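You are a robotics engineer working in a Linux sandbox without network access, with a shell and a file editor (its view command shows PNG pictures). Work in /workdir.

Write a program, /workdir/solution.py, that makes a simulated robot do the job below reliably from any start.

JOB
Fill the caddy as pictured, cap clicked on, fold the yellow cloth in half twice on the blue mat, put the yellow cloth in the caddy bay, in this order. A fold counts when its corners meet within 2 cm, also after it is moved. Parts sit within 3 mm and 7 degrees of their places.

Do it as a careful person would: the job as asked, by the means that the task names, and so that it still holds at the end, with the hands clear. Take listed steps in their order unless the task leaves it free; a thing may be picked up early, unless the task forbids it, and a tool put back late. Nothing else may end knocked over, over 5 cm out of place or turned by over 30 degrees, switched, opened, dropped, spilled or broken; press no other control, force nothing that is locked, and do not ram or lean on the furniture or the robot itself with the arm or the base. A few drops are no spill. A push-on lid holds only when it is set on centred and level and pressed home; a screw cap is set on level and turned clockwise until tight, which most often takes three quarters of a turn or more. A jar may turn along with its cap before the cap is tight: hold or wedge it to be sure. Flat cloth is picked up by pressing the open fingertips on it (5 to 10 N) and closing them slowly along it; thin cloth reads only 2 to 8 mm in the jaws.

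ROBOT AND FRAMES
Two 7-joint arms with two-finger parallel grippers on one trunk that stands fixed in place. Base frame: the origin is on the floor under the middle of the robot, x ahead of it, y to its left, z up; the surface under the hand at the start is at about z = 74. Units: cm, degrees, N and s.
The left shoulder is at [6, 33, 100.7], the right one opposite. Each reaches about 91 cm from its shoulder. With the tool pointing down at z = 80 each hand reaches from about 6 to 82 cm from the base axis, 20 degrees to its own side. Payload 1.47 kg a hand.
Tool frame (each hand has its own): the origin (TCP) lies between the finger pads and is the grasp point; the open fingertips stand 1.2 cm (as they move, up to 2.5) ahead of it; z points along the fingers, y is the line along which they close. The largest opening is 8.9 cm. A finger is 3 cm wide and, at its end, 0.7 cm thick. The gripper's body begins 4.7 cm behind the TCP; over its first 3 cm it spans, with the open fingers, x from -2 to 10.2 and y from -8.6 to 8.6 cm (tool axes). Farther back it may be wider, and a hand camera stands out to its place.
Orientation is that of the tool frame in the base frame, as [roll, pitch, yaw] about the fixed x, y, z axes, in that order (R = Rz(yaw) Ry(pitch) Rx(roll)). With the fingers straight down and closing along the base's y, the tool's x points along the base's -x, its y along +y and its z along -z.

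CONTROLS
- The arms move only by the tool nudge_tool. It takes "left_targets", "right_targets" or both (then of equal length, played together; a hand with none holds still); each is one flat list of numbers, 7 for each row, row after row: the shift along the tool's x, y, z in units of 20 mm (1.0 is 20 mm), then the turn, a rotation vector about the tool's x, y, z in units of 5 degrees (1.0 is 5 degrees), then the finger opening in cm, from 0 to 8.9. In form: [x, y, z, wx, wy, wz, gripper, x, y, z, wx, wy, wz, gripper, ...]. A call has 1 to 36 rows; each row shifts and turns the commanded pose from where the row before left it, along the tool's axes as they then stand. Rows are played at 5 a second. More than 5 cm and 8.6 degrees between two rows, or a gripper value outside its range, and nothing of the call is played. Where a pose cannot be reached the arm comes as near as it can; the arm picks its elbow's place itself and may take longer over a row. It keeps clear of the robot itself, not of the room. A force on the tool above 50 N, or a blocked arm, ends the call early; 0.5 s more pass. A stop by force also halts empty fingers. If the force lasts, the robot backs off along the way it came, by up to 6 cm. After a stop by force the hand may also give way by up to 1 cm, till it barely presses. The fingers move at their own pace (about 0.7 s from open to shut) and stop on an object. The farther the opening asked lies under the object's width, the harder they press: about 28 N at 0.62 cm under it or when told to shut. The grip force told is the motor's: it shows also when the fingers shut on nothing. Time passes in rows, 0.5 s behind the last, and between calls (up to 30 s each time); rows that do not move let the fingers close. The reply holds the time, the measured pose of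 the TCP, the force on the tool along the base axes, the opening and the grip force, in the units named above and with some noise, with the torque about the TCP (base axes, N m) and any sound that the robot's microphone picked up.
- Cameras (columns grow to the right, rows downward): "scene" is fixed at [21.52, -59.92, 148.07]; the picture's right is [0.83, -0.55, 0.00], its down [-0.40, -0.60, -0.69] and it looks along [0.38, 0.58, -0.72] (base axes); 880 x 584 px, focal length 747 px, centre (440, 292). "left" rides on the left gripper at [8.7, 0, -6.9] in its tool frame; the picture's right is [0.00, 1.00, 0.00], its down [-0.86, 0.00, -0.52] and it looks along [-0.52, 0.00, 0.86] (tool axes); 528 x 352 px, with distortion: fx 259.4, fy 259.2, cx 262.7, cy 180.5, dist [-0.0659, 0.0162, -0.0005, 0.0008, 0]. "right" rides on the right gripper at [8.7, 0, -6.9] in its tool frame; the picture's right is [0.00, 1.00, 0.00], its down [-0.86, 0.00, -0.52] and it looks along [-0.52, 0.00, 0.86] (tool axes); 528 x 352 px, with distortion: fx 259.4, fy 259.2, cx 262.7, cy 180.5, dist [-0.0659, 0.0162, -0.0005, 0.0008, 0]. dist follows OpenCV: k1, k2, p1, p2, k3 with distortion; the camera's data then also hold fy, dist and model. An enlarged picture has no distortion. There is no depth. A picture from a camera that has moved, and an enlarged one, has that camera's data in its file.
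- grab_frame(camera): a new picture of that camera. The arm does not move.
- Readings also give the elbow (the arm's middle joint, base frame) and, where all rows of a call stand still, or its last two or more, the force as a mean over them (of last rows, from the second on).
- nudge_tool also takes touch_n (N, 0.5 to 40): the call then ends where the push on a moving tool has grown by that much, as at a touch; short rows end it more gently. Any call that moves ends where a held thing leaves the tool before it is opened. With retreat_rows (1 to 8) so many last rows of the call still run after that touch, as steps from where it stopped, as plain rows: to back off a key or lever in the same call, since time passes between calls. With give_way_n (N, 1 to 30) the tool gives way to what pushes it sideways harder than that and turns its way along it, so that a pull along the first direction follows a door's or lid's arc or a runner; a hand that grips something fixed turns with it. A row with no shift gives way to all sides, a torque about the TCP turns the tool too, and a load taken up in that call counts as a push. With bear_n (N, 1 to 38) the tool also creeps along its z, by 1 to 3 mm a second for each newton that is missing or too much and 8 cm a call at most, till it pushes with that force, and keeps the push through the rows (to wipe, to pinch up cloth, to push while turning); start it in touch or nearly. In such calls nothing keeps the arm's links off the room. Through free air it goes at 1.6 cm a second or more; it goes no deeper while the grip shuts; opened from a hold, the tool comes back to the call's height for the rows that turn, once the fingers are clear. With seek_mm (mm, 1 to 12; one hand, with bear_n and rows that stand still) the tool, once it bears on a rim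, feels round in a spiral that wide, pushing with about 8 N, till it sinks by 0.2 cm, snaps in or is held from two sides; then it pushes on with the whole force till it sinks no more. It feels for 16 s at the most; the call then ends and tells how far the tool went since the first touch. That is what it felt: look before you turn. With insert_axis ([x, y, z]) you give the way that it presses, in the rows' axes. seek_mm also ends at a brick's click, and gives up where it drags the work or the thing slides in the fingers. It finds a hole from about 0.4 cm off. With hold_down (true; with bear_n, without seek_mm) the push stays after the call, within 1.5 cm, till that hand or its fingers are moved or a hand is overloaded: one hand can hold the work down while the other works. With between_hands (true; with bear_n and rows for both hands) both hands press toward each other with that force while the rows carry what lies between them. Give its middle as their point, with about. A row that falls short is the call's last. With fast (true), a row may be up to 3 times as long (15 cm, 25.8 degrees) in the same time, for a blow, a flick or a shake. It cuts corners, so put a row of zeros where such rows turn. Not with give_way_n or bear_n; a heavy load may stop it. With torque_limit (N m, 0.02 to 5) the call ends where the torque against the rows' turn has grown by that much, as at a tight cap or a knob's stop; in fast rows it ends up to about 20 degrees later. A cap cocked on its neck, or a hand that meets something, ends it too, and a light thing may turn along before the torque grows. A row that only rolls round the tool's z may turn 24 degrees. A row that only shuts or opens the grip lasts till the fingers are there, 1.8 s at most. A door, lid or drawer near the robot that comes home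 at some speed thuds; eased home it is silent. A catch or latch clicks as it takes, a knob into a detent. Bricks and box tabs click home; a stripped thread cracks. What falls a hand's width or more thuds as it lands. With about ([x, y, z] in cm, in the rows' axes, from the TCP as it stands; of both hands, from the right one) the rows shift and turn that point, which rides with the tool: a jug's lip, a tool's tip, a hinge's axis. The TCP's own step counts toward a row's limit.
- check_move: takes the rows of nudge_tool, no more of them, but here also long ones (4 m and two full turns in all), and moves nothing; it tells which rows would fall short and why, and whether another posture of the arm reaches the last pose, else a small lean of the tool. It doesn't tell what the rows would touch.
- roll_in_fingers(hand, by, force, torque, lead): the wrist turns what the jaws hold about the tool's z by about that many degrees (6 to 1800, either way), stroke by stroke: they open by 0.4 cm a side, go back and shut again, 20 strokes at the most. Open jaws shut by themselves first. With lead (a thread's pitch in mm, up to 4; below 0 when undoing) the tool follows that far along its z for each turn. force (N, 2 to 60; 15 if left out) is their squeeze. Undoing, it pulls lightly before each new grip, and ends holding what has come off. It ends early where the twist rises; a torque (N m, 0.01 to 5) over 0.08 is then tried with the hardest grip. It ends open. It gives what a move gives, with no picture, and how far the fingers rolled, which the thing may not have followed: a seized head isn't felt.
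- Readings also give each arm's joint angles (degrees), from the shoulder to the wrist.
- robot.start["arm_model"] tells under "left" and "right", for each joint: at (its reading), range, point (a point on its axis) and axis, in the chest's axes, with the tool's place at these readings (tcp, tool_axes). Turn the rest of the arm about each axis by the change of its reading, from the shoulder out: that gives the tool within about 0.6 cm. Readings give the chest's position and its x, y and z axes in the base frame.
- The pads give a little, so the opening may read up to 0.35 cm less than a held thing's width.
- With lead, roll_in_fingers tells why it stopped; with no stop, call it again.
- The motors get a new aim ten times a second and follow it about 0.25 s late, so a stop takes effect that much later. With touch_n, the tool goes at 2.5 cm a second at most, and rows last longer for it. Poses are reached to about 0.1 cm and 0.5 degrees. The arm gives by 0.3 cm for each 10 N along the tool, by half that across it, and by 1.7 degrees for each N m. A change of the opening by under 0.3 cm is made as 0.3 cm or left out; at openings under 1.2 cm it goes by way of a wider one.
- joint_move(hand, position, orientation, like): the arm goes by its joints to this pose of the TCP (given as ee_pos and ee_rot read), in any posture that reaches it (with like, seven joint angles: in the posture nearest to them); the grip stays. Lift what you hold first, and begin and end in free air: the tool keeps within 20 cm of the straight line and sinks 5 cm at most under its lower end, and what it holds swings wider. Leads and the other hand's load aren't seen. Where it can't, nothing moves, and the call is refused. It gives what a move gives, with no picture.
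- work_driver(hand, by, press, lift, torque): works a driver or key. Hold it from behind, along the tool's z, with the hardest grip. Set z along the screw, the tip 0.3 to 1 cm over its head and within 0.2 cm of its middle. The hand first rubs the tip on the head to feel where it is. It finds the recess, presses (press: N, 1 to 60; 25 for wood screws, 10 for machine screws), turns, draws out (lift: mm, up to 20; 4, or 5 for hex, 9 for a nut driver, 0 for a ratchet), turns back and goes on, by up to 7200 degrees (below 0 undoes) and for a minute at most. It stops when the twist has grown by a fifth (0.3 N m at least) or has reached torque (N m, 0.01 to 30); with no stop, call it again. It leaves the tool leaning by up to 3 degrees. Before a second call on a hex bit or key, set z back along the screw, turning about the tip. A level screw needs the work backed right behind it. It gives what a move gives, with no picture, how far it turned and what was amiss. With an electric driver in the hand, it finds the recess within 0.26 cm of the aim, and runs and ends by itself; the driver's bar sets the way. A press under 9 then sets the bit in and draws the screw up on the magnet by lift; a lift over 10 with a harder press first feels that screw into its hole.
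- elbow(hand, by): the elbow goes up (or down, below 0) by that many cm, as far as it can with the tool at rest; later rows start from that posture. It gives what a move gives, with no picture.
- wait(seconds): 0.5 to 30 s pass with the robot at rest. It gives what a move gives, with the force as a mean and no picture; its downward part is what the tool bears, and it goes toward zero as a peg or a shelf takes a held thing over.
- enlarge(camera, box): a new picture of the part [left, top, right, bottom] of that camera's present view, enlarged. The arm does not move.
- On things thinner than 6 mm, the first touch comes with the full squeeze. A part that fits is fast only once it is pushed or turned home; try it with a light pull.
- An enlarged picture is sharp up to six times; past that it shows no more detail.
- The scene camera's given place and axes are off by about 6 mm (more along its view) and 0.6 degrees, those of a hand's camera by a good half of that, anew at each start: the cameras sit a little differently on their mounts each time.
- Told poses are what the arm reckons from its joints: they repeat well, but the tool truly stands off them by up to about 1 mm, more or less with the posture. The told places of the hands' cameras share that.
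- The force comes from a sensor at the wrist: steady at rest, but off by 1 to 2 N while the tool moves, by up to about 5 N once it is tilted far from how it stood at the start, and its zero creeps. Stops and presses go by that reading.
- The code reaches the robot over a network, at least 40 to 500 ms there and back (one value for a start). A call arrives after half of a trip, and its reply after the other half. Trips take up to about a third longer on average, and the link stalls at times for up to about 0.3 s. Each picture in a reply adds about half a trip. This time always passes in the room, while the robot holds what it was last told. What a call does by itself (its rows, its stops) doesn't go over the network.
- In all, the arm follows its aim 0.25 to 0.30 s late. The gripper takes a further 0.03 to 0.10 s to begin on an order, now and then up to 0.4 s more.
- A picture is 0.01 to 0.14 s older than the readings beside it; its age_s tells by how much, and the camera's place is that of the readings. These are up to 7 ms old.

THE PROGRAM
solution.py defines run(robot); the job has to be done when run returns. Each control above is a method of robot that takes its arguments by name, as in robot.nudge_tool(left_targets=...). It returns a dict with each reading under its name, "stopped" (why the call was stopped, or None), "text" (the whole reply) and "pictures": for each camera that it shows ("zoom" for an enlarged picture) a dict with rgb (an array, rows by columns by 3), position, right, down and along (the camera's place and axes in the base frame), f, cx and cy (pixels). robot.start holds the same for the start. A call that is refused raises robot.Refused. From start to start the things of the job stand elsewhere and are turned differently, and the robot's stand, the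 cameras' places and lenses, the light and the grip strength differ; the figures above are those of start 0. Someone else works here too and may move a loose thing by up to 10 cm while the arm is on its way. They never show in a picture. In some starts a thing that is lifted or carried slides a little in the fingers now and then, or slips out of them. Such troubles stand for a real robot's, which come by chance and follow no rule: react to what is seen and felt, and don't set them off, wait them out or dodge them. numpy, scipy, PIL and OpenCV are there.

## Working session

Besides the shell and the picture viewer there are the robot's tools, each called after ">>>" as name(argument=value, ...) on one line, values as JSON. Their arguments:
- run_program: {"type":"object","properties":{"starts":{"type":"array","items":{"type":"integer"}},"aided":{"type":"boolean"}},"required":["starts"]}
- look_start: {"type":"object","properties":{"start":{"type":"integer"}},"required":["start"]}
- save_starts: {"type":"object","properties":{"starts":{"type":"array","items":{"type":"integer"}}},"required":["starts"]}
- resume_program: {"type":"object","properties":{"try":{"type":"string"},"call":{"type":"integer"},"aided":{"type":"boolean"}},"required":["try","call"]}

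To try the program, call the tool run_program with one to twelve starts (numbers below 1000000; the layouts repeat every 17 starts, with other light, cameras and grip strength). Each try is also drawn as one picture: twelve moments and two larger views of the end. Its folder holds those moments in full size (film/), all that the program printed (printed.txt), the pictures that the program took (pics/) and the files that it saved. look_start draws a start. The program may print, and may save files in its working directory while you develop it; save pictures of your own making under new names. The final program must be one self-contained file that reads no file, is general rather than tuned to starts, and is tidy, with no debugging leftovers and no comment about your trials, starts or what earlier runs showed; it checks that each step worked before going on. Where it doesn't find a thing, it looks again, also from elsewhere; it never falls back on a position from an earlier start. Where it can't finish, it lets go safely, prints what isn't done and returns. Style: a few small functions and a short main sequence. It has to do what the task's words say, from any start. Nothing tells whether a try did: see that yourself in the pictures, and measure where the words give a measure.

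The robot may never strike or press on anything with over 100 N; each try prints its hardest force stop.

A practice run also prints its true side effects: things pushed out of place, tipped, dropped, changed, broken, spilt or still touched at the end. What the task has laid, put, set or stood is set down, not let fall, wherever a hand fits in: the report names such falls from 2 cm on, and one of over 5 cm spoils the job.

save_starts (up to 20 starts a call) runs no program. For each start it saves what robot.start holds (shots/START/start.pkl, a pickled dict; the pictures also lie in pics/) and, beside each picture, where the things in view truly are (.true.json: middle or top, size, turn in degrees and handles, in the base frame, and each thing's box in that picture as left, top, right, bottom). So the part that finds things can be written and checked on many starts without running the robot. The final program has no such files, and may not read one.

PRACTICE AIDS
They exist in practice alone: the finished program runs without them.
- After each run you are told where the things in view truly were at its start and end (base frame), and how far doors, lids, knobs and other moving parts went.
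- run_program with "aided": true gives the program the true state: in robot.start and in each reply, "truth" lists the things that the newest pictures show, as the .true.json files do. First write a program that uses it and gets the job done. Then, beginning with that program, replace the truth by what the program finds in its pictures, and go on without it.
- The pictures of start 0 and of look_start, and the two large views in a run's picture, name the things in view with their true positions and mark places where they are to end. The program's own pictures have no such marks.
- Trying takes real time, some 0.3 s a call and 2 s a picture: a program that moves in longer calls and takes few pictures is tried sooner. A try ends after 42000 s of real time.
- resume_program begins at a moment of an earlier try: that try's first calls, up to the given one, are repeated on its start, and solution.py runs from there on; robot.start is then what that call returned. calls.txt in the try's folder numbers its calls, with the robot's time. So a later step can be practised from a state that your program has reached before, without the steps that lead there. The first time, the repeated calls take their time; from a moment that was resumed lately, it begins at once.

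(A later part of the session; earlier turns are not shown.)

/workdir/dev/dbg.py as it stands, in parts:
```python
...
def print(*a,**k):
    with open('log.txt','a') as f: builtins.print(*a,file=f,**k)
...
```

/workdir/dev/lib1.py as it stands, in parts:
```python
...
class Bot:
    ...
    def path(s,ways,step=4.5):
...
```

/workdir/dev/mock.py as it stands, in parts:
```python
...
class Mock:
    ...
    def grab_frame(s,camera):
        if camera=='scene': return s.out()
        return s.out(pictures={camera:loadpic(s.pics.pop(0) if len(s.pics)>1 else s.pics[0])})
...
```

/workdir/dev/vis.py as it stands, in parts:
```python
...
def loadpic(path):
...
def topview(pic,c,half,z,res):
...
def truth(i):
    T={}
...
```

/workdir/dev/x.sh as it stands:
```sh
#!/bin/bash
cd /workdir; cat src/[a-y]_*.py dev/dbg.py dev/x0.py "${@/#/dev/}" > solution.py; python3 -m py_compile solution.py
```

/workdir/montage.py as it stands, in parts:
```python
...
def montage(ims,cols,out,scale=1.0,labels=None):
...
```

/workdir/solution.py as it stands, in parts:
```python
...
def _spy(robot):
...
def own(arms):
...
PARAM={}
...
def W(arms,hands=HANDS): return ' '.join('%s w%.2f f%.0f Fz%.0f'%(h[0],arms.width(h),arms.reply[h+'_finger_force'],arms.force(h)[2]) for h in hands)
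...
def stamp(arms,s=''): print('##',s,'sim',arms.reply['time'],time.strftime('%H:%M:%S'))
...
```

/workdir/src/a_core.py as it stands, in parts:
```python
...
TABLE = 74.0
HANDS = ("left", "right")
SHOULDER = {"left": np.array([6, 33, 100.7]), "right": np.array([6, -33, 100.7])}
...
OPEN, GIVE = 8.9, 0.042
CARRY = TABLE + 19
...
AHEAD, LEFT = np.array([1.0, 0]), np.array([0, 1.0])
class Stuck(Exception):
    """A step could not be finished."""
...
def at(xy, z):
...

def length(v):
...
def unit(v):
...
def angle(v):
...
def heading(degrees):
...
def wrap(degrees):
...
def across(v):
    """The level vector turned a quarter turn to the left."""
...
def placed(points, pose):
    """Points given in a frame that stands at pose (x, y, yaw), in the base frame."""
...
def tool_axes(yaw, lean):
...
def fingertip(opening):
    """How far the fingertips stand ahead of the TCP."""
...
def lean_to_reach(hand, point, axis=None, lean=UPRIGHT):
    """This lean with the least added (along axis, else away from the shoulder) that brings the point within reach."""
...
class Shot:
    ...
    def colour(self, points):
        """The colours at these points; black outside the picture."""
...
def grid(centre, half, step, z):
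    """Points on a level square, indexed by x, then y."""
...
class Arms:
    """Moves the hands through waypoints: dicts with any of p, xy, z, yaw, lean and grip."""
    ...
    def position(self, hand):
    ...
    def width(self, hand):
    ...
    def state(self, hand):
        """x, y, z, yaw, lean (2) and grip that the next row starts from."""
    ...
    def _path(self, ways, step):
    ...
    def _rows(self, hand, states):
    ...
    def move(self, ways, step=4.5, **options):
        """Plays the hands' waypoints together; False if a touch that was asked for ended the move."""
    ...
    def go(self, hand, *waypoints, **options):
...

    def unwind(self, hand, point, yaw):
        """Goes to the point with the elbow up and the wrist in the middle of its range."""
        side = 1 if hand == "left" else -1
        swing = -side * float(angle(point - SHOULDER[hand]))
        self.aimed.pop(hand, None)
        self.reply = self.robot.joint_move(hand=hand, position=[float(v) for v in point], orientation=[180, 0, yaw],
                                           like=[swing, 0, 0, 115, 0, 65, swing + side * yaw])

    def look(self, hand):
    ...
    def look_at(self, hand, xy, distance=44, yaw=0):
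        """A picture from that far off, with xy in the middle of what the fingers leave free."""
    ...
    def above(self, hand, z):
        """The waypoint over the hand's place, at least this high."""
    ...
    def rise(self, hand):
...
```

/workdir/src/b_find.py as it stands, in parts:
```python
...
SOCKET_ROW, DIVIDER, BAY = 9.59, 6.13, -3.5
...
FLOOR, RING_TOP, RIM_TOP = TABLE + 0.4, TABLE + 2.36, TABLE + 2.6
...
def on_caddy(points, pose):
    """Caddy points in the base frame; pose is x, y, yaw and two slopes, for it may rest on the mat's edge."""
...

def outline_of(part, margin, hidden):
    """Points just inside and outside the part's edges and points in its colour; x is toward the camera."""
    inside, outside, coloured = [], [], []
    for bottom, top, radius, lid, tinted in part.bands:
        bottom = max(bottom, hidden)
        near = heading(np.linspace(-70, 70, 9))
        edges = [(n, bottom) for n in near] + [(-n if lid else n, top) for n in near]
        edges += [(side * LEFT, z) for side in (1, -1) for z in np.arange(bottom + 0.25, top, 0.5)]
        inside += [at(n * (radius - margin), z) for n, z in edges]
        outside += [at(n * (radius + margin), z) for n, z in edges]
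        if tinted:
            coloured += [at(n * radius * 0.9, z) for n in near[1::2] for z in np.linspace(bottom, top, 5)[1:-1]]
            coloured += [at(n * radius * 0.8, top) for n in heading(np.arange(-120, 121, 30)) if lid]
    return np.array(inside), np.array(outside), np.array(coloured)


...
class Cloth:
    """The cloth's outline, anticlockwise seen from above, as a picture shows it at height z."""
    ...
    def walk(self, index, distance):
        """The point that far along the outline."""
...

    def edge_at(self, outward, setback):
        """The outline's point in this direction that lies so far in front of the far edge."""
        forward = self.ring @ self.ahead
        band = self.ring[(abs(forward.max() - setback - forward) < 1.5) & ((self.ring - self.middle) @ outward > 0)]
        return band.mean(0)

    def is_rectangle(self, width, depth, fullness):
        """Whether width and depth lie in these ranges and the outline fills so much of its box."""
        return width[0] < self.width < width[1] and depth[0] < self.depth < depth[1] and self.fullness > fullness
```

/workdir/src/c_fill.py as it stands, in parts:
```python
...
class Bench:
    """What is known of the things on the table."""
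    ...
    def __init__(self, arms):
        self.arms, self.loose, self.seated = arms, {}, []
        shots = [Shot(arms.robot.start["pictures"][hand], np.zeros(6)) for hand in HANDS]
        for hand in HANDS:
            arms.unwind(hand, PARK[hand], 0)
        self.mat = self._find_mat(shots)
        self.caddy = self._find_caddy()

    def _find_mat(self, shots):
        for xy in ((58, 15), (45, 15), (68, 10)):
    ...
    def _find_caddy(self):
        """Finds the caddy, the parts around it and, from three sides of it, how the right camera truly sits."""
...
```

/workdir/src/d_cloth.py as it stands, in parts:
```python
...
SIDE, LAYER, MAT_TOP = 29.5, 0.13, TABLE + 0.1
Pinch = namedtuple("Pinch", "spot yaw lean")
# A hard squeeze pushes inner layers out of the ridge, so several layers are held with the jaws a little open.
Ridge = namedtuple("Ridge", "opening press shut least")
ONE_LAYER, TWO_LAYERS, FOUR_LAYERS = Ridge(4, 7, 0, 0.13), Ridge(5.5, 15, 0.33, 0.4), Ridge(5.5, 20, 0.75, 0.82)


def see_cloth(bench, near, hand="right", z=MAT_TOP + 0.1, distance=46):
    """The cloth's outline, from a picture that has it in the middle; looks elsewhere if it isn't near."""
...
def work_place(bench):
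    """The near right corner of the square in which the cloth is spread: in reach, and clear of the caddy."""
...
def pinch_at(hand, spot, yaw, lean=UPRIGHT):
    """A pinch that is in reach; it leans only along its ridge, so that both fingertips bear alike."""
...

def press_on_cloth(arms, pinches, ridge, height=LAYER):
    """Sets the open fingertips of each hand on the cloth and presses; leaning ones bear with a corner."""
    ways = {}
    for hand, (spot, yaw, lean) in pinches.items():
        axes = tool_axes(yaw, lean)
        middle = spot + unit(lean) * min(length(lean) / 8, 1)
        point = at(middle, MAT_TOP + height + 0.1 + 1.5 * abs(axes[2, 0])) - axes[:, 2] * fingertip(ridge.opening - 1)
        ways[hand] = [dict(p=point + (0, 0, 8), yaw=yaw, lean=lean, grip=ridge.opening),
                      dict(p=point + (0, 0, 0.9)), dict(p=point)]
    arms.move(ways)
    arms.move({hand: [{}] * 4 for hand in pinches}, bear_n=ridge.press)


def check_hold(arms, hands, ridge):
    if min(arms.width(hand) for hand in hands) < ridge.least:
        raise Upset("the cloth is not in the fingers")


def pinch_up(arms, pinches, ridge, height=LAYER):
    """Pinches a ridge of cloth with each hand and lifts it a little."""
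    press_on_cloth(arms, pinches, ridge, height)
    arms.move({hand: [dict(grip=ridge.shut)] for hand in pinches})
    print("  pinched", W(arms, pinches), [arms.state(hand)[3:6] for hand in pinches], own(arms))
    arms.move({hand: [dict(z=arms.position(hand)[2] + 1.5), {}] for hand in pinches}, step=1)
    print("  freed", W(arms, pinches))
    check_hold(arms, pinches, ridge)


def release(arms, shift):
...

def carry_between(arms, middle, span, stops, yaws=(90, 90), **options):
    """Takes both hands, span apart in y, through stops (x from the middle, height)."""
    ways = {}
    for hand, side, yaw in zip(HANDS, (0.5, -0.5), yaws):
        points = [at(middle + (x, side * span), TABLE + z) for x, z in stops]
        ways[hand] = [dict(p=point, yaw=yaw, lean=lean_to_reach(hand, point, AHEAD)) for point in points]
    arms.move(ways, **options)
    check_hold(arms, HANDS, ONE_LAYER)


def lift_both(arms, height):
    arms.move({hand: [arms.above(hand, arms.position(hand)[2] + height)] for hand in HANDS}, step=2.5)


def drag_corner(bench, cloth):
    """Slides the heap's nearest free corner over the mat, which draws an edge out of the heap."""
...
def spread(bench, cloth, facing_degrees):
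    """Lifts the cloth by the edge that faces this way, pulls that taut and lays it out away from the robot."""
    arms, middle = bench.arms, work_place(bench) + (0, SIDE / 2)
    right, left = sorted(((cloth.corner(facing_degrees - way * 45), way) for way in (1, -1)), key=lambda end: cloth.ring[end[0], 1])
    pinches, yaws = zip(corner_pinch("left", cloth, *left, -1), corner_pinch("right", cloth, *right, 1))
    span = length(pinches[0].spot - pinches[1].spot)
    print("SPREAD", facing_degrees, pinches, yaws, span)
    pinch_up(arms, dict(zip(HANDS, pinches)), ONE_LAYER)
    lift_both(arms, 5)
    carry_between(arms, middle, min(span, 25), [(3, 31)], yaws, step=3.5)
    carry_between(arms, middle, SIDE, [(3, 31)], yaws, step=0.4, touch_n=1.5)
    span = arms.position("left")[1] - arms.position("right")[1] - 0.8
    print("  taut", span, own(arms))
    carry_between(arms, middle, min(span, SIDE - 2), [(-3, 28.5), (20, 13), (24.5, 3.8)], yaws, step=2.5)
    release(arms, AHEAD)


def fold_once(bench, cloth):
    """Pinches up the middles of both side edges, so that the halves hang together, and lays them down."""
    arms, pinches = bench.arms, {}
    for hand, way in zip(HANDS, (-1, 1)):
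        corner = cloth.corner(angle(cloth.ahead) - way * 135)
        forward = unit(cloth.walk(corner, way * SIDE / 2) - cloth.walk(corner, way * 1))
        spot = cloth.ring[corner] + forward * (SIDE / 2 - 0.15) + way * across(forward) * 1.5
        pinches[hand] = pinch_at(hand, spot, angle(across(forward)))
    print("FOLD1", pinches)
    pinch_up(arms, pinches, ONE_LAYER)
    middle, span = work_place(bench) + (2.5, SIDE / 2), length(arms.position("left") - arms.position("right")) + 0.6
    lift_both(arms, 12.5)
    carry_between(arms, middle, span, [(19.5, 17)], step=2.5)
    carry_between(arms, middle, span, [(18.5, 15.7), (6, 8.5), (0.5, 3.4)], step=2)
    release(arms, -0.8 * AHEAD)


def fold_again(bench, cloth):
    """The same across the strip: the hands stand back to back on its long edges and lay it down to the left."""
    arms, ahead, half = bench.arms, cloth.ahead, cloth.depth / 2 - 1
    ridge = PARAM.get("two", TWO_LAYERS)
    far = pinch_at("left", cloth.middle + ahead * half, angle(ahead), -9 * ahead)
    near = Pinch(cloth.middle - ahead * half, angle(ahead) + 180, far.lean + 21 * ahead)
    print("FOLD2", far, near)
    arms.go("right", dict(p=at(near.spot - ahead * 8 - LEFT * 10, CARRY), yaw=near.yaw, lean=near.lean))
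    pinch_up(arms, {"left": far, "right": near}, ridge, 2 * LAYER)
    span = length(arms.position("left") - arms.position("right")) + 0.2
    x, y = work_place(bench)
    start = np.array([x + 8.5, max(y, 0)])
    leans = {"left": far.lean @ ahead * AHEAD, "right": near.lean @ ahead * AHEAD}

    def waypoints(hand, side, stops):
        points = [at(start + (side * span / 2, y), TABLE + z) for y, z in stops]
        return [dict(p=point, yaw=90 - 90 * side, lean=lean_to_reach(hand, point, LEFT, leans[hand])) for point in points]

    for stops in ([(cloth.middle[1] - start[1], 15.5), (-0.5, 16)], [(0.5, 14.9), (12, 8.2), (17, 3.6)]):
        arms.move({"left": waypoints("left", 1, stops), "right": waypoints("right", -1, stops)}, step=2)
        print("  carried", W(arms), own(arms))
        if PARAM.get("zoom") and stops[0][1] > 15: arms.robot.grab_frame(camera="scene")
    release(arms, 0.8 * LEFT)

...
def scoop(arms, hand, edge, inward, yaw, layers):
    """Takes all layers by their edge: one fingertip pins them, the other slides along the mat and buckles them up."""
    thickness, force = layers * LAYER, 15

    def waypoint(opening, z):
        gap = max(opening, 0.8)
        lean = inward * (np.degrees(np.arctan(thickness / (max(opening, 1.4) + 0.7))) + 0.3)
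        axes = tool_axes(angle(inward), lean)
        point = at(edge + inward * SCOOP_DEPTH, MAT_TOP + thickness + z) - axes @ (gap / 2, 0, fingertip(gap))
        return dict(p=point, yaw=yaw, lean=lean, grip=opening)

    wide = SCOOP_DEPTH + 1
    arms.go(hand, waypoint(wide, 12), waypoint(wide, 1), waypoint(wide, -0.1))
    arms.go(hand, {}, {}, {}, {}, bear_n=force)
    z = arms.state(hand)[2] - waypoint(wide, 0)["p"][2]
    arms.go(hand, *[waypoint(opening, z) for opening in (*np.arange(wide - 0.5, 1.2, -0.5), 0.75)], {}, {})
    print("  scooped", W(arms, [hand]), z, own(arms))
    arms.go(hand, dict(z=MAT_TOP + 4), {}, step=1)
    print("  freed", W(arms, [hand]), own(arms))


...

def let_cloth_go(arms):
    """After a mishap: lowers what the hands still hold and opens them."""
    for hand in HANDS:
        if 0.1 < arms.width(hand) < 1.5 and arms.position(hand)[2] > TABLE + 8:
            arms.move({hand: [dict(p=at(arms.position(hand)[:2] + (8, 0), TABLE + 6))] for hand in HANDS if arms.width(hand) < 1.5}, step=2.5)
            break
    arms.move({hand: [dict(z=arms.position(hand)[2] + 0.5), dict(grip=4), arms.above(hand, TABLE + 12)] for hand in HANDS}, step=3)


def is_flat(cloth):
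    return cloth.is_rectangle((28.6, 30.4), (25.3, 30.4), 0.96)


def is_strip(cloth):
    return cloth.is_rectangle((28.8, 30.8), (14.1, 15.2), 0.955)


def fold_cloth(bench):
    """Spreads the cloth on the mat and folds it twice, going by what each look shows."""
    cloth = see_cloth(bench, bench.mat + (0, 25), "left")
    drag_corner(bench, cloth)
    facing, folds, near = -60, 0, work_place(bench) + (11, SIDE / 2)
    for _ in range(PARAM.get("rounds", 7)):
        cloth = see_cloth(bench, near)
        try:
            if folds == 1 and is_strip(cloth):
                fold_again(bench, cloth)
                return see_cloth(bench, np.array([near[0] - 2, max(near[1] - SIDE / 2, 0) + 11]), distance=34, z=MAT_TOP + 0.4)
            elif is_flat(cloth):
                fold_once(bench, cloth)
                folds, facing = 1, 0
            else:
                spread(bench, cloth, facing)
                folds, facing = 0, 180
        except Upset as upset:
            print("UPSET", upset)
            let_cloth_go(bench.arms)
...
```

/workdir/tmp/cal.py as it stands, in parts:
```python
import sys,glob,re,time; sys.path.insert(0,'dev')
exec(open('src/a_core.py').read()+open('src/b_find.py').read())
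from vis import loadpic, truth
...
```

View /workdir/start0/pics/000_scene.png

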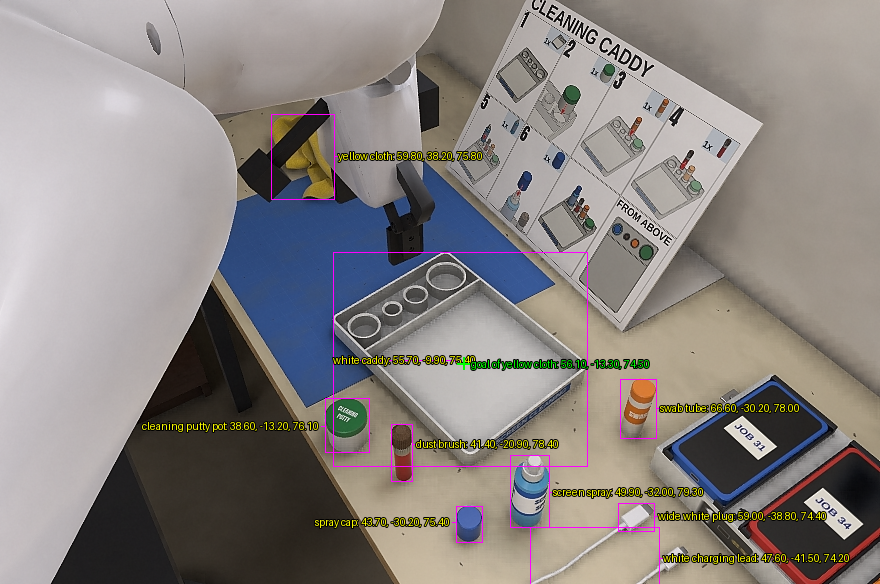

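```bash
cd /workdir; cat dev/vis.py; ls shots/0 shots/0/pics; python3 - <<'E'
import json,glob,numpy as np
src=''.join(open(f).read() for f in sorted(glob.glob('src/*.py')))+open('dev/dbg.py').read()
g={}; exec(src,g)
for k in range(17):
    T={}
    for f in glob.glob(f'shots/{k}/pics/*.true.json'):
        d=json.load(open(f)); d=d if isinstance(d,list) else d.get('things',d)
        for t in d: T[t['name']]=t
    if k==0: print(T['blue mat'],T['white caddy'],list(T))
    m=T['blue mat']; c=T['white caddy']
    b=g['Bench'].__new__(g['Bench']); b.mat=np.array((m.get('centre') or m['top'])[:2]); b.caddy=np.r_[(c.get('centre') or c['top'])[:2],c['yaw'],0,0]; b.seated=list(g['SOCKETED']); b.loose={}
    print(k,b.mat,b.caddy[:3],g['work_place'](b))
E
```

```text
import cv2, numpy as np, pickle, json
def loadpic(path):
    p=json.load(open(path+'.json')); p={k:(np.array(v) if isinstance(v,list) else v) for k,v in p.items()}
    p['rgb']=cv2.imread(path+'.png')[...,::-1].copy(); return p
def project(pic,P):
    P=np.asarray(P,float); d=P-pic['position']
    z=d@pic['along']; x=d@pic['right']/z; y=d@pic['down']/z
    if 'dist' in pic:
        k1,k2,p1,p2,k3=pic['dist']; r2=x*x+y*y; g=1+k1*r2+k2*r2*r2+k3*r2**3
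        x,y=x*g+2*p1*x*y+p2*(r2+2*x*x), y*g+p1*(r2+2*y*y)+2*p2*x*y
    return np.stack([pic['cx']+pic['f']*x,pic['cy']+pic.get('fy',pic['f'])*y],-1)
def topview(pic,c,half,z,res):
    "far (+x) is up, +y is left"
    n=int(2*half*res); a=half-(np.arange(n)+0.5)/res
    X,Y=np.meshgrid(c[0]+a,c[1]+a,indexing='ij')
    uv=project(pic,np.stack([X,Y,np.full_like(X,z)],-1)).astype(np.float32)
    return cv2.remap(pic['rgb'],uv[...,0],uv[...,1],cv2.INTER_LINEAR)
def truth(i):
    T={}
    for c in ['scene','left','right']:
        for t in json.load(open(f'/workdir/shots/{i}/pics/000_{c}.true.json'))['things']: T[t['name']]=t
    return T
shots/0:
pics
start.pkl

shots/0/pics:
000_left.json
000_left.png
000_left.true.json
000_right.json
000_right.png
000_right.true.json
000_scene.json
000_scene.png
000_scene.true.json
{'name': 'blue mat', 'top': [55.2, 13.5, 74.1], 'size': [41.0, 38.0], 'yaw': -90.0} {'name': 'white caddy', 'centre': [55.7, -9.9, 75.4], 'size': [19.6, 26.6, 2.6], 'yaw': 7.0, 'tilt': 1, 'foot_top_z': [74.0, 76.9], 'box': [-9, 113, 180, 239]} ['white caddy', 'screen spray', 'dust brush', 'swab tube', 'cleaning putty pot', 'spray cap', 'yellow cloth', 'blue mat', 'caddy bay', 'white charging lead', 'wide white plug']
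0 [55.2 13.5] [55.7 -9.9  7. ] [36.7   7.57]
1 [50.2  8.5] [ 51.6 -12.5 175. ] [32.    4.33]
2 [60.2  8.5] [ 71.5 -26.7  90. ] [41.7 -8. ]
3 [45.2 13.5] [ 47.9 -19.4 -88. ] [32. -4.]
4 [60.2  8.5] [ 64.4 -28.7  97. ] [41.7 -8. ]
5 [60.2 18.5] [ 64.8 -13.2 -93. ] [41.7  1. ]
6 [60.2  8.5] [  66.6  -19.5 -169. ] [41.7  -2.67]
7 [55.2 13.5] [ 57.5 -23.6  90. ] [36.7 -4. ]
8 [70.2  3.5] [  74.5  -17.4 -172. ] [51.7 -0.7]
9 [50.2 13.5] [ 53.7  -9.4 176. ] [32.   7.3]
10 [55.2 18.5] [ 59.7 -13.3 -90. ] [36.7  1. ]
11 [70.2  3.5] [ 74.7 -28.3 -90. ] [51.7 -8. ]
12 [60.2  8.5] [ 63.4 -15.2 -14. ] [41.7   4.03]
13 [60.2  8.5] [  65.5  -16.8 -175. ] [41.7 -0.6]
14 [70.2 13.5] [ 74.7 -18.3 -90. ] [51.7 -4. ]
15 [60.2 13.5] [ 65.8 -14.7  13. ] [41.7   2.52]
16 [60.2 18.5] [67.2 -6.1 -1. ] [41.7  11.81]
```

```bash
cd /workdir; ls runs/034_start3/pics | tr '\n' ' '; python3 - <<'E'
import sys,glob; sys.path.insert(0,'dev'); sys.path.insert(0,'.')
from vis import *
from montage import montage
ims=[];lab=[]
for k,mx,my in ((3,45.2,13.5),(0,55.2,13.5),(11,70.2,3.5),(14,70.2,13.5),(9,50.2,13.5),(5,60.2,18.5)):
    fs=[f for f in sorted(glob.glob(f'runs/034_start{k}/pics/*right.png'))]
    f=fs[7]; p=loadpic(f[:-4]); ims.append(topview(p,np.array([mx-17,my-5]),16,74,12)[...,::-1].copy()); lab.append(f'{k} eye {p["position"][0]-(mx-21.5):.0f}')
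montage(ims,3,'tmp/m.png',1,lab)
E
```

```text
000_left.json 000_left.png 000_right.json 000_right.png 000_scene.json 000_scene.png 005_right.json 005_right.png 007_right.json 007_right.png 010_right.json 010_right.png 012_right.json 012_right.png 015_right.json 015_right.png 017_right.json 017_right.png 021_left.json 021_left.png 031_right.json 031_right.png 050_right.json 050_right.png 069_right.json 069_right.png 085_right.json 085_right.png 094_scene.json 094_scene.png 102_right.json 102_right.png 
```

View /workdir/tmp/m.png

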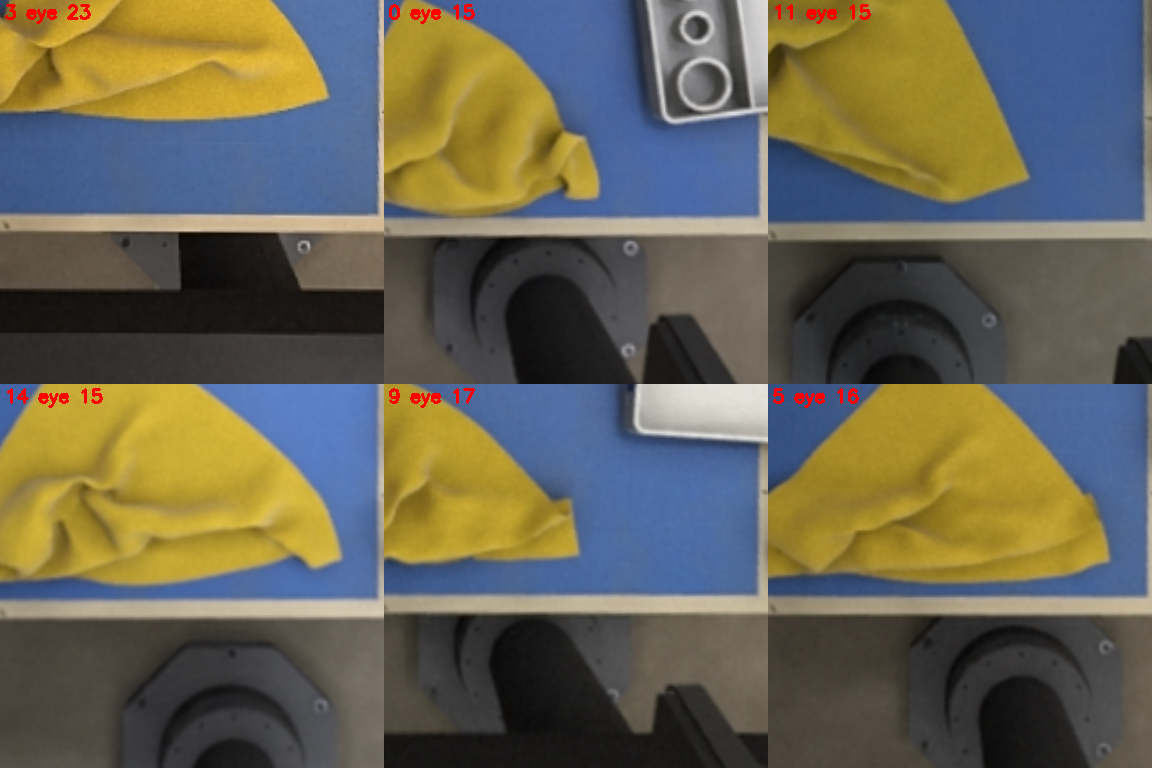

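```bash
cd /workdir; ls -d runs/035*; cat runs/035*/log.txt | head -30; grep -h -A12 "FOLD1" runs/034_start{3,11}/log.txt | cut -c1-260 | head -50
```

```text
runs/035_start3
    right hand would fall short: row 7 (row 7: the arm would meet the robot's body; short by 0.9 cm and 0.0 degrees; another posture of the arm reaches the last pose)
0 90 ['24/20:ok', '24/25:X', '24/30:X', '24/35:X', '24/40:X', '29/20:ok', '29/25:ok', '29/30:ok', '29/35:ok', '29/40:ok']
    right hand would fall short: row 7 (row 7: the arm would meet the robot's body; short by 1.0 cm and 0.0 degrees; another posture of the arm reaches the last pose)
0 -90 ['24/20:ok', '24/25:X', '24/30:X', '24/35:X', '24/40:X', '29/20:ok', '29/25:ok', '29/30:ok', '29/35:ok', '29/40:ok']
    right hand would fall short: row 7 (row 7: the arm would meet the robot's body; short by 0.9 cm and 0.0 degrees; another posture of the arm reaches the last pose)
6 90 ['24/20:ok', '24/25:ok', '24/30:X', '24/35:X', '24/40:X', '29/20:ok', '29/25:ok', '29/30:ok', '29/35:ok', '29/40:ok']
    right hand would fall short: row 7 (row 7: the arm would meet the robot's body; short by 0.9 cm and 0.0 degrees; another posture of the arm reaches the last pose)
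6 -90 ['24/20:ok', '24/25:X', '24/30:X', '24/35:X', '24/40:X', '29/20:ok', '29/25:ok', '29/30:ok', '29/35:ok', '29/40:X']
    right hand would fall short: row 7 (row 7: the arm would meet the robot's body; short by 0.9 cm and 0.0 degrees; another posture of the arm reaches the last pose)
12 90 ['24/20:ok', '24/25:ok', '24/30:X', '24/35:X', '24/40:X', '29/20:ok', '29/25:ok', '29/30:ok', '29/35:ok', '29/40:ok']
    right hand would fall short: row 7 (row 7: the arm would meet the robot's body; short by 1.7 cm and 0.0 degrees; another posture of the arm reaches the last pose)
12 -90 ['24/20:ok', '24/25:X', '24/30:X', '24/35:X', '24/40:X', '29/20:ok', '29/25:ok', '29/30:ok', '29/35:X', '29/40:X']
    right hand would fall short: row 5, 6, 7 (row 5: the arm would meet the other arm; short by 2.4 cm and 4.0 degrees; no clear posture reaches the last pose from here; it does with the tool turned by [0.0, 15.0, 0.0] degrees about the base axes)
18 90 ['24/20:X', '24/25:X', '24/30:X', '24/35:X', '24/40:X', '29/20:ok', '29/25:ok', '29/30:X', '29/35:X', '29/40:X']
    right hand would fall short: row 5, 6, 7 (row 5: the arm would meet the other arm; short by 2.6 cm and 4.0 degrees; no clear posture reaches the last pose from here; it does with the tool turned by [0.0, 15.0, 0.0] degrees about the base axes)
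18 -90 ['24/20:X', '24/25:X', '24/30:X', '24/35:X', '24/40:X', '29/20:ok', '29/25:ok', '29/30:X', '29/35:X', '29/40:X']
FOLD1 {'left': Pinch(spot=array([46.68, 23.3 ]), yaw=91.66273573796624, lean=array([0., 0.])), 'right': Pinch(spot=array([46.86, -2.61]), yaw=91.66899622890558, lean=array([0., 0.]))}
  pinched l w0.24 f28 Fz8 r w0.35 f4 Fz9 [array([91.7 , -0.11,  0.3 ]), array([91.9 ,  0.2 ,  0.11])] |53.9,25.4,0.4 54.3,-3.5,0.9 33.8,-4.8,0.2 34.0,24.8,0.7| gap 36.3/36.3
  freed l w0.24 f28 Fz0 r w0.32 f3 Fz-0
  SEE [40.94 10.95] area 433 w 30.10 d 14.79 full 0.973 turn 0.2 |48.4,25.9,0.4 48.2,-3.4,0.4 47.9,-4.1,0.2 47.8,25.3,0.2| gap 30.0/30.0 158.7 19:35
FOLD2 Pinch(spot=array([47.33, 10.97]), yaw=0.20087112486362454, lean=array([-9.  , -0.03])) Pinch(spot=array([34.55, 10.93]), yaw=180.20087112486362, lean=array([12.  ,  0.04]))
  pinched l w1.04 f18 Fz20 r w1.09 f24 Fz20 [array([ 0.2 , -8.3 , -0.03]), array([180.41,  12.  ,   0.18])] |49.3,23.4,0.5 47.7,-1.2,0.4 47.6,-1.9,0.2 48.8,22.9,0.2| gap 25.4/25.4
  freed l w0.99 f19 Fz0 r w1.04 f23 Fz0
  carried l w0.88 f18 Fz0 r w1.04 f22 Fz0 |46.7,2.7,0.9 48.3,-1.6,1.5 42.9,-0.2,0.2 36.1,8.6,0.2| gap 15.9/16.0
  carried l w0.91 f18 Fz1 r w1.04 f22 Fz3 |47.3,5.1,0.2 48.1,5.2,0.2 37.8,-2.0,0.2 36.1,10.3,0.3| gap 13.0/13.0
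  SEE [38.82  8.18] area 275 w 20.61 d 19.63 full 0.679 turn 5.5 |47.6,5.0,0.2 48.6,5.2,0.2 37.9,-2.7,0.2 36.1,9.7,0.2| gap 13.3/13.3 193.4 19:38
--
FOLD1 {'left': Pinch(spot=array([67.87, 19.48]), yaw=93.23378732283238, lean=array([0., 0.])), 'right': Pinch(spot=array([68.16, -6.44]), yaw=91.66688691747913, lean=array([0., 0.]))}
  pinched l w0.33 f4 Fz8 r w0.29 f13 Fz8 [array([93.1 ,  0.21, -0.09]), array([91.7,  0.1,  0. ])] |73.8,21.2,0.4 74.3,-7.9,0.5 55.1,-8.8,0.2 55.0,20.7,0.3| gap 35.4/35.4
  freed l w0.29 f3 Fz0 r w0.29 f13 Fz0
END the cloth is not folded
  SEE [60.01 -0.26] area 230 w 16.03 d 14.60 full 0.982 turn 0.0 |67.4,21.5,0.3 67.3,-7.9,0.3 67.2,-8.2,0.2 67.0,21.2,0.2| gap 29.7/29.7 278.7 19:45
  SEE [60.01  6.8 ] area 423 w 29.64 d 14.60 full 0.976 turn 0.0 |67.4,21.5,0.3 67.3,-7.9,0.3 67.2,-8.2,0.2 67.0,21.2,0.2| gap 29.7/29.7 281.7 19:45
```

```bash
cd /workdir; cp src/d_cloth.py dev/old_d_cloth2.txt; python3 - <<'E'
import re
s=open('src/d_cloth.py').read()
a=s.index('def fold_once'); b=s.index('def let_cloth_go')
new='''def fold_once(bench, cloth):
    """Pinches up the middles of both side edges, so that the halves hang together, and lays them down to the left."""
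    arms, pinches = bench.arms, {}
    for hand, way in zip(HANDS, (-1, 1)):
        corner = cloth.corner(angle(cloth.ahead) - way * 135)
        forward = unit(cloth.walk(corner, way * SIDE / 2) - cloth.walk(corner, way * 1))
        spot = cloth.ring[corner] + forward * (SIDE / 2 + 0.1) + way * across(forward) * 1.5
        pinches[hand] = pinch_at(hand, spot, angle(across(forward)))
    print("FOLD1", pinches)
    pinch_up(arms, pinches)
    span = length(arms.position("left") - arms.position("right")) + 0.6
    near = bench.edge - OVERHANG if PARAM.get("direct") else bench.mat[0] - 18.5
    middle = np.array([near + SIDE / 2, work_place(bench)[1] + SIDE / 2 + 1])
    lift_both(arms, 12.5)
    carry_between(arms, middle, span, [(3, 19, turn) for turn in range(0, -91, -15)], step=2.5)
    carry_between(arms, middle, span, [(17.5, 17.5, -90), (17.5, 17, -90), (16.5, 15.7, -90), (5.5, 8.5, -90), (0, 3.4, -90)], step=2)
    print("  laid", W(arms), [arms.state(hand)[:6] for hand in HANDS], own(arms))
    release(arms, 0.8 * LEFT)


def slide_to_edge(bench, cloth, layers):
    """Presses on the last crease, at the cloth's left, and slides the cloth along it out over the table's edge."""
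    arms, force = bench.arms, PARAM.get("slide", 4)
    near = cloth.middle + cloth.ahead * (cloth.depth / 2 - 2 * SIDE / layers)
    spot = near + cloth.ahead * 8.5 + across(cloth.ahead) * (cloth.width / 2 - PARAM.get("inset", 1.4))
    press_on_cloth(arms, {"right": pinch_at("right", spot, angle(cloth.ahead) + 90)}, 7, force, layers * LAYER)
    here = arms.state("right")
    goal = here[:2] + (bench.edge - OVERHANG + 8.5 - spot[0], 0)
    print("SLIDE", near, spot, goal - here[:2], own(arms))
    arms.go("right", dict(xy=goal, yaw=90), {}, step=0.8, bear_n=force)
    arms.rise("right")


def by_fingertip(point, yaw, lean, opening=0):
    """The waypoint that brings the inner edge of the lower fingertip to this point."""
    axes = tool_axes(yaw, lean)
    upward = axes[:, 1] * np.sign(axes[2, 1])
    return dict(p=point + upward * opening / 2 - axes[:, 2] * fingertip(opening), yaw=yaw, lean=lean, grip=opening)


def take_at_edge(bench, y, layers):
    """Brings one finger up under the cloth that hangs over the table's edge and grips all its layers."""
    arms = bench.arms

    def way(tilt):
        slope = np.sin(np.radians(tilt))
        opening, under = min(4.4 / slope, OPEN), min(FLAP * slope - 0.93 * OVERHANG, -0.8)
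        deep = 1.2 - opening * slope
        stops = [(-OVERHANG - 1.5, 8, opening), (-OVERHANG - 1.5, deep, opening), (under, deep, opening), (under, -0.7, opening)]
        stops += [(-0.4, 0.6, gap) for gap in (*np.arange(opening, 2.2, -1), 1.8)]
        return [by_fingertip(np.array([bench.edge + x, y, TABLE + z]), 90, AHEAD * tilt, gap) for x, z, gap in stops]

    arms.rise("right")
    arms.go("right", dict(p=np.array([bench.edge + 3, y, CARRY]), yaw=90, lean=AHEAD * 10))
    tilt = next((tilt for tilt in range(PARAM.get("tilt", 45), 20, -5) if arms.can("right", *way(tilt))), 20)
    print("EDGE", y, tilt, own(arms))
    arms.go("right", *way(tilt)[:2], step=3)
    if PARAM.get("zoom"): arms.robot.grab_frame(camera="right")
    arms.go("right", *way(tilt)[2:], {}, step=0.8)
    print("  under", arms.force("right"), own(arms))
    if PARAM.get("zoom"): arms.robot.grab_frame(camera="right")
    arms.go("right", dict(grip=PARAM.get("shut", 0)))
    print("  gripped", W(arms, ["right"]), own(arms))
    arms.go("right", dict(p=arms.position("right") + (2, 0, 4)), {}, step=1.5)
    print("  freed", W(arms, ["right"]), own(arms))
    if PARAM.get("zoom"): arms.robot.grab_frame(camera="right")
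    if not PARAM.get("lax"): check_hold(arms, ["right"], layers)


def hang_at(point, yaw, inward, tilt=0):
    """The waypoint for the right hand's shut fingertips; they lean at least so far inward."""
    return by_fingertip(point, yaw, lean_to_reach("right", point + (0, 0, 2.4), inward, inward * tilt))


def lift_from_edge(bench, y, hanging):
    stops = [(0.3, 0.45, 20), (0.45, 0.8, 0), (0.45, 1.12, 0)]
    bench.arms.go("right", *[hang_at(np.array([bench.edge + x * hanging, y, TABLE + z * hanging]), 90, AHEAD, tilt)
                             for x, z, tilt in stops], step=2.5)


def slip_out(arms, tip, yaw, inward, rise):
    """Opens the right hand and draws its lower finger out from under the cloth's edge."""
    lean = arms.state("right")[4:6]
    arms.go("right", *[by_fingertip(tip, yaw, lean, opening) for opening in (1.3, 2, 2.7)],
            by_fingertip(tip + at(-inward * (FLAP + 0.5), rise), yaw, lean, 2.7), step=0.6)
    arms.go("right", arms.above("right", CARRY), step=3)


def fold_again(bench, cloth):
    """Lifts the strip by its near end, lays half of it down to the left and brings that end back onto the other."""
    arms, hanging = bench.arms, SIDE - FLAP
    take_at_edge(bench, cloth.middle[1], 2)
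    lift_from_edge(bench, cloth.middle[1], hanging)
    start = np.array([bench.mat[0] - 11, work_place(bench)[1] + 7])

    def stop(y, z, tilt=0):
        return hang_at(at(start + (0, y), MAT_TOP + z), 0, LEFT, tilt)

    arms.go("right", stop(-3.5, hanging + 2.5), {}, {}, {}, {}, step=2)
    print("  hanging", W(arms, ["right"]), arms.position("right"), own(arms))
    if PARAM.get("zoom"): arms.robot.grab_frame(camera="scene")
    arms.go("right", stop(-2.5, hanging), stop(12, 17.5), stop(21, 11.5), {}, step=1.8)
    print("  turning", W(arms, ["right"]), arms.state("right")[:6], own(arms))
    arms.go("right", stop(14, 9.5), stop(8, 7), {}, step=1.8)
    shot = arms.look("right")
    end, inward = Cloth(shot, start, MAT_TOP + 0.2).side(-LEFT)
    print("  free end", end, angle(inward), start, arms.state("right")[:6], own(arms))
    if length(end - start) > 4 or inward @ LEFT < 0.95:
        end, inward = start, LEFT
    yaw, tip = angle(inward) - 90, at(end + inward * FLAP, MAT_TOP + 1.1)
    arms.go("right", hang_at(tip + at(inward * 1.5, 2), yaw, inward, 25), hang_at(tip, yaw, inward, 35), step=1.2)
    print("  placed", W(arms, ["right"]), tip, own(arms))
    if PARAM.get("zoom"): arms.robot.grab_frame(camera="right")
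    slip_out(arms, tip, yaw, inward, 0)
    return start + LEFT * SIDE / 4


def lay_in_bay(bench, cloth):
    """Takes the twice folded cloth by its open near edge and draws it down into the bay."""
    arms, hanging, setback = bench.arms, SIDE / 2 - FLAP, PARAM.get("setback", 1.0)
    take_at_edge(bench, cloth.middle[1] - setback, 4)
    lift_from_edge(bench, cloth.middle[1] - setback, hanging)
    arms.go("right", arms.above("right", TABLE + hanging + 17), step=3)
    print("  hanging", W(arms, ["right"]), own(arms))
    bay = on_caddy([0, BAY, FLOOR], bench.caddy)
    outward = angle(bay - SHOULDER["right"])
    facing = min(bench.caddy[2] + np.array([0, 90, 180]), key=lambda facing: abs(wrap(facing - outward)))
    facing = outward + wrap(facing - outward)
    yaw = min((facing - 90, facing + 90), key=lambda yaw: abs(yaw - outward - 20) + 60 * np.cos(np.radians(yaw - bench.caddy[2] - 90)))
    inward = heading(facing)

    def point(along, z):
        return bay + at(inward * along - heading(yaw) * setback, z)

    arms.go("right", hang_at(point(6, hanging + 14), yaw, inward), hang_at(point(6, hanging + 3), yaw, inward), {}, {}, step=3)
    print("  over", W(arms, ["right"]), arms.state("right")[:6], own(arms))
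    if PARAM.get("zoom"): arms.robot.grab_frame(camera="right"); arms.robot.grab_frame(camera="scene")
    tip = point(7.2 - hanging, 1.2)
    arms.go("right", hang_at(point(6.8, hanging + 0.5), yaw, inward), hang_at(point(7 - 0.75 * hanging, 0.6 * hanging), yaw, inward, 12),
            hang_at(tip, yaw, inward, 25), step=1.5)
    print("  laid", W(arms, ["right"]), arms.state("right")[:6], own(arms))
    slip_out(arms, tip, yaw, inward, 0.8)


'''
s=s[:a]+new+s[b:]
s=s.replace('''# A hard squeeze pushes inner layers out of the ridge, so several layers are held with the jaws a little open.
Ridge = namedtuple("Ridge", "opening press shut least")
ONE_LAYER, TWO_LAYERS, FOUR_LAYERS = Ridge(4, 7, 0, 0.13), Ridge(5.5, 15, 0.33, 0.4), Ridge(5.5, 20, 0.75, 0.82)
''','''OVERHANG, FLAP = 3.0, 2.2
''')
s=s.replace('def press_on_cloth(arms, pinches, ridge, height=LAYER):','def press_on_cloth(arms, pinches, opening=4, force=7, height=LAYER):')
s=s.replace('fingertip(ridge.opening - 1)','fingertip(opening - 1)').replace('grip=ridge.opening','grip=opening').replace('bear_n=ridge.press','bear_n=force')
s=s.replace('''def check_hold(arms, hands, ridge):
    if min(arms.width(hand) for hand in hands) < ridge.least:''','''def check_hold(arms, hands, layers=2):
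    if min(arms.width(hand) for hand in hands) < (layers - 1) * LAYER:''')
s=s.replace('def pinch_up(arms, pinches, ridge, height=LAYER):','def pinch_up(arms, pinches):').replace('press_on_cloth(arms, pinches, ridge, height)','press_on_cloth(arms, pinches)').replace('grip=ridge.shut','grip=0').replace('check_hold(arms, pinches, ridge)','check_hold(arms, pinches)')
s=s.replace(', ONE_LAYER)',')')
a=s.index('def carry_between'); b=s.index('def lift_both')
s=s[:a]+'''def carry_between(arms, middle, span, stops, yaws=(90, 90), **options):
    """Takes both hands, span apart, through stops: how far ahead of the middle, how high and how turned."""
    ways = {}
    for hand, side, yaw in zip(HANDS, (0.5, -0.5), yaws):
        points = [placed([x, side * span, TABLE + z], np.r_[middle, turn]) for x, z, turn in stops]
        ways[hand] = [dict(p=point, yaw=yaw + stop[2], lean=lean_to_reach(hand, point, AHEAD)) for point, stop in zip(points, stops)]
    arms.move(ways, **options)
    check_hold(arms, HANDS)


'''+s[b:]
s=s.replace('[(3, 31)]','[(3, 31, 0)]').replace('[(-3, 28.5), (20, 13), (24.5, 3.8)]','[(-3, 28.5, 0), (20, 13, 0), (24.5, 3.8, 0)]')
a=s.index('def is_flat')
s=s[:a]+'''def is_flat(cloth):
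    return cloth.is_rectangle((28.6, 30.4), (24.6, 30.4), 0.96)


def is_strip(cloth):
    return cloth.is_rectangle((14.0, 15.6), (27.3, 30.8), 0.94)


def fold_cloth(bench):
    """Spreads the cloth on the mat and folds it twice, going by what each look shows."""
    cloth = see_cloth(bench, bench.mat + (0, 25), "left")
    drag_corner(bench, cloth)
    facing, folds, near = -60, 0, work_place(bench) + (11, SIDE / 2)
    for _ in range(PARAM.get("rounds", 7)):
        cloth = see_cloth(bench, near)
        try:
            if is_flat(cloth):
                fold_once(bench, cloth)
                return see_cloth(bench, np.array([bench.edge + 13, near[1] - 6]), distance=40)
            else:
                spread(bench, cloth, facing)
                folds, facing = 0, 180
        except Upset as upset:
            print("UPSET", upset)
            let_cloth_go(bench.arms)
    raise Stuck("the cloth is not folded")
'''
open('src/d_cloth.py','w').write(s)

s=open('src/b_find.py').read()
a=s.index('    def edge_at'); b=s.index('    def is_rectangle')
s=s[:a]+'''    def side(self, outward):
        """The middle of the straight side that faces this way, and the direction from there into the cloth."""
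        band = self.ring[self.ring @ outward > (self.ring @ outward).max() - 2.5]
        first, last = (band[(band @ (outward + way * across(outward))).argmax()] for way in (-1, 1))
        return (first + last) / 2, across(unit(last - first))

'''+s[b:]
s=s.replace('''def outline_of(part''','''def find_edge(shot, mat):
    """The x of the table's front edge: where its bright top ends in front of the mat."""
    plan = grid(mat - (22, 12), 6, 0.05, TABLE)[40:-65]
    grey = np.log(shot.colour(plan).mean(-1) + 20)
    return plan[3 + np.median(grey[6:] - grey[:-6], axis=1).argmax(), 0, 0]


def outline_of(part''')
open('src/b_find.py','w').write(s)

s=open('src/a_core.py').read()
s=s.replace('''    def unwind(''','''    def can(self, hand, *waypoints):
        """Whether the hand would get through these waypoints."""
        rows = self._rows(hand, self._path({hand: waypoints}, 4.5)[hand])
        return "fall short" not in self.robot.check_move(**{hand + "_targets": rows})["text"]

    def unwind(''')
open('src/a_core.py','w').write(s)
s=open('src/c_fill.py').read()
s=s.replace('''        self.caddy = self._find_caddy()
''','''        self.caddy = self._find_caddy()
        self.edge = find_edge(arms.look_at("right", self.mat - (13, 12), 32), self.mat)
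''')
open('src/c_fill.py','w').write(s)
E
cat > dev/m3.py <<'E'
MATS={(55,13,56,-10):0,(50,8,52,-12):1,(60,8,72,-27):2,(45,13,48,-19):3,(60,8,64,-29):4,(60,18,65,-13):5,(60,8,67,-20):6,(55,13,58,-24):7,(70,3,74,-17):8,(50,13,54,-9):9,(55,18,60,-13):10,(70,3,75,-28):11,(60,8,63,-15):12,(60,8,66,-17):13,(70,13,75,-18):14,(60,13,66,-15):15,(60,18,67,-6):16}
def layout(bench): return MATS[min(MATS,key=lambda k:length(np.array(k)-np.r_[bench.mat,bench.caddy[:2]]))]
def run(robot):
    global OVERHANG,FLAP
    arms=Arms(_spy(robot)); stamp(arms); bench=Bench(arms); k=layout(bench); PARAM.update(VAR.get(k,{})); print('LAYOUT',k,PARAM,'edge',bench.edge,bench.mat,truth(arms,'blue mat')); bench.loose={}
    OVERHANG=PARAM.get('over',3.0); FLAP=OVERHANG-0.8
    try:
        c=fold_cloth(bench)
        if not c.is_rectangle((13,17),(25,32),0.85): return
        if not PARAM.get('direct'):
            slide_to_edge(bench,c,2); c=see_cloth(bench,np.array([bench.edge+12,c.middle[1]]),distance=40)
        near=fold_again(bench,c); c=see_cloth(bench,near,distance=32,z=MAT_TOP+0.4)
        if not c.is_rectangle((12,19),(13,18.5),0.75): return
        slide_to_edge(bench,c,4); c=see_cloth(bench,np.array([bench.edge+8,c.middle[1]]),distance=32,z=MAT_TOP+0.4)
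        lay_in_bay(bench,c)
    except (Upset,Stuck) as e: print('END',e); let_cloth_go(arms); return
    see_cloth(bench,on_caddy([0,BAY,FLOOR],bench.caddy)[:2],distance=32,z=FLOOR+0.4)
E
cat > dev/v.py <<'E'
VAR={k:dict(zoom=1,rounds=6,lax=1) for k in range(17)}
for k in (3,5,8,9,11,14): VAR[k]['direct']=1
for k in (1,5,7,14): VAR[k]['over']=3.8
for k in (2,7,16): VAR[k]['inset']=6.5
for k in (0,11): VAR[k]['shut']=0.1
for k in (4,): VAR[k]['tilt']=30
E
dev/x.sh v.py m3.py; python3 - <<'E'
import sys,glob,re; sys.path.insert(0,'dev')
from vis import *
g={}; exec(open('solution.py').read(),g)
for k in (0,1,2,3,5,7,8,9,10,11,14):
    try: mat=np.array(truth(k)['blue mat']['top'][:2])
    except Exception as e: print(k,e); continue
    fs=sorted(glob.glob(f'runs/034_start{k}/pics/*right.png'))
    if not fs: continue
    cal=re.search(r'CAL \[(.*?)\]',open(f'runs/034_start{k}/log.txt').read()).group(1); m=np.array(cal.split(),float)[5:]
    print(k,[round(g['find_edge'](g['Shot'](loadpic(f[:-4]),m),mat)-mat[0],2) for f in fs[7:10]])
E
```

```text
0 [-20.35, -20.4, -20.35]
1 [-20.35, -20.35, -20.35]
2 [-20.6, -20.65, -20.65]
3 [-20.55, -20.55, -20.5]
5 [-20.6, -20.6, -20.55]
7 [-20.5, -20.45, -20.45]
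8 [-20.8, -20.85, -20.85]
9 [-20.5, -20.5, -20.5]
10 [-20.45, -20.45, -20.45]
11 [-20.5, -20.5, -20.5]
14 [-20.55, -20.55, -20.55]
```

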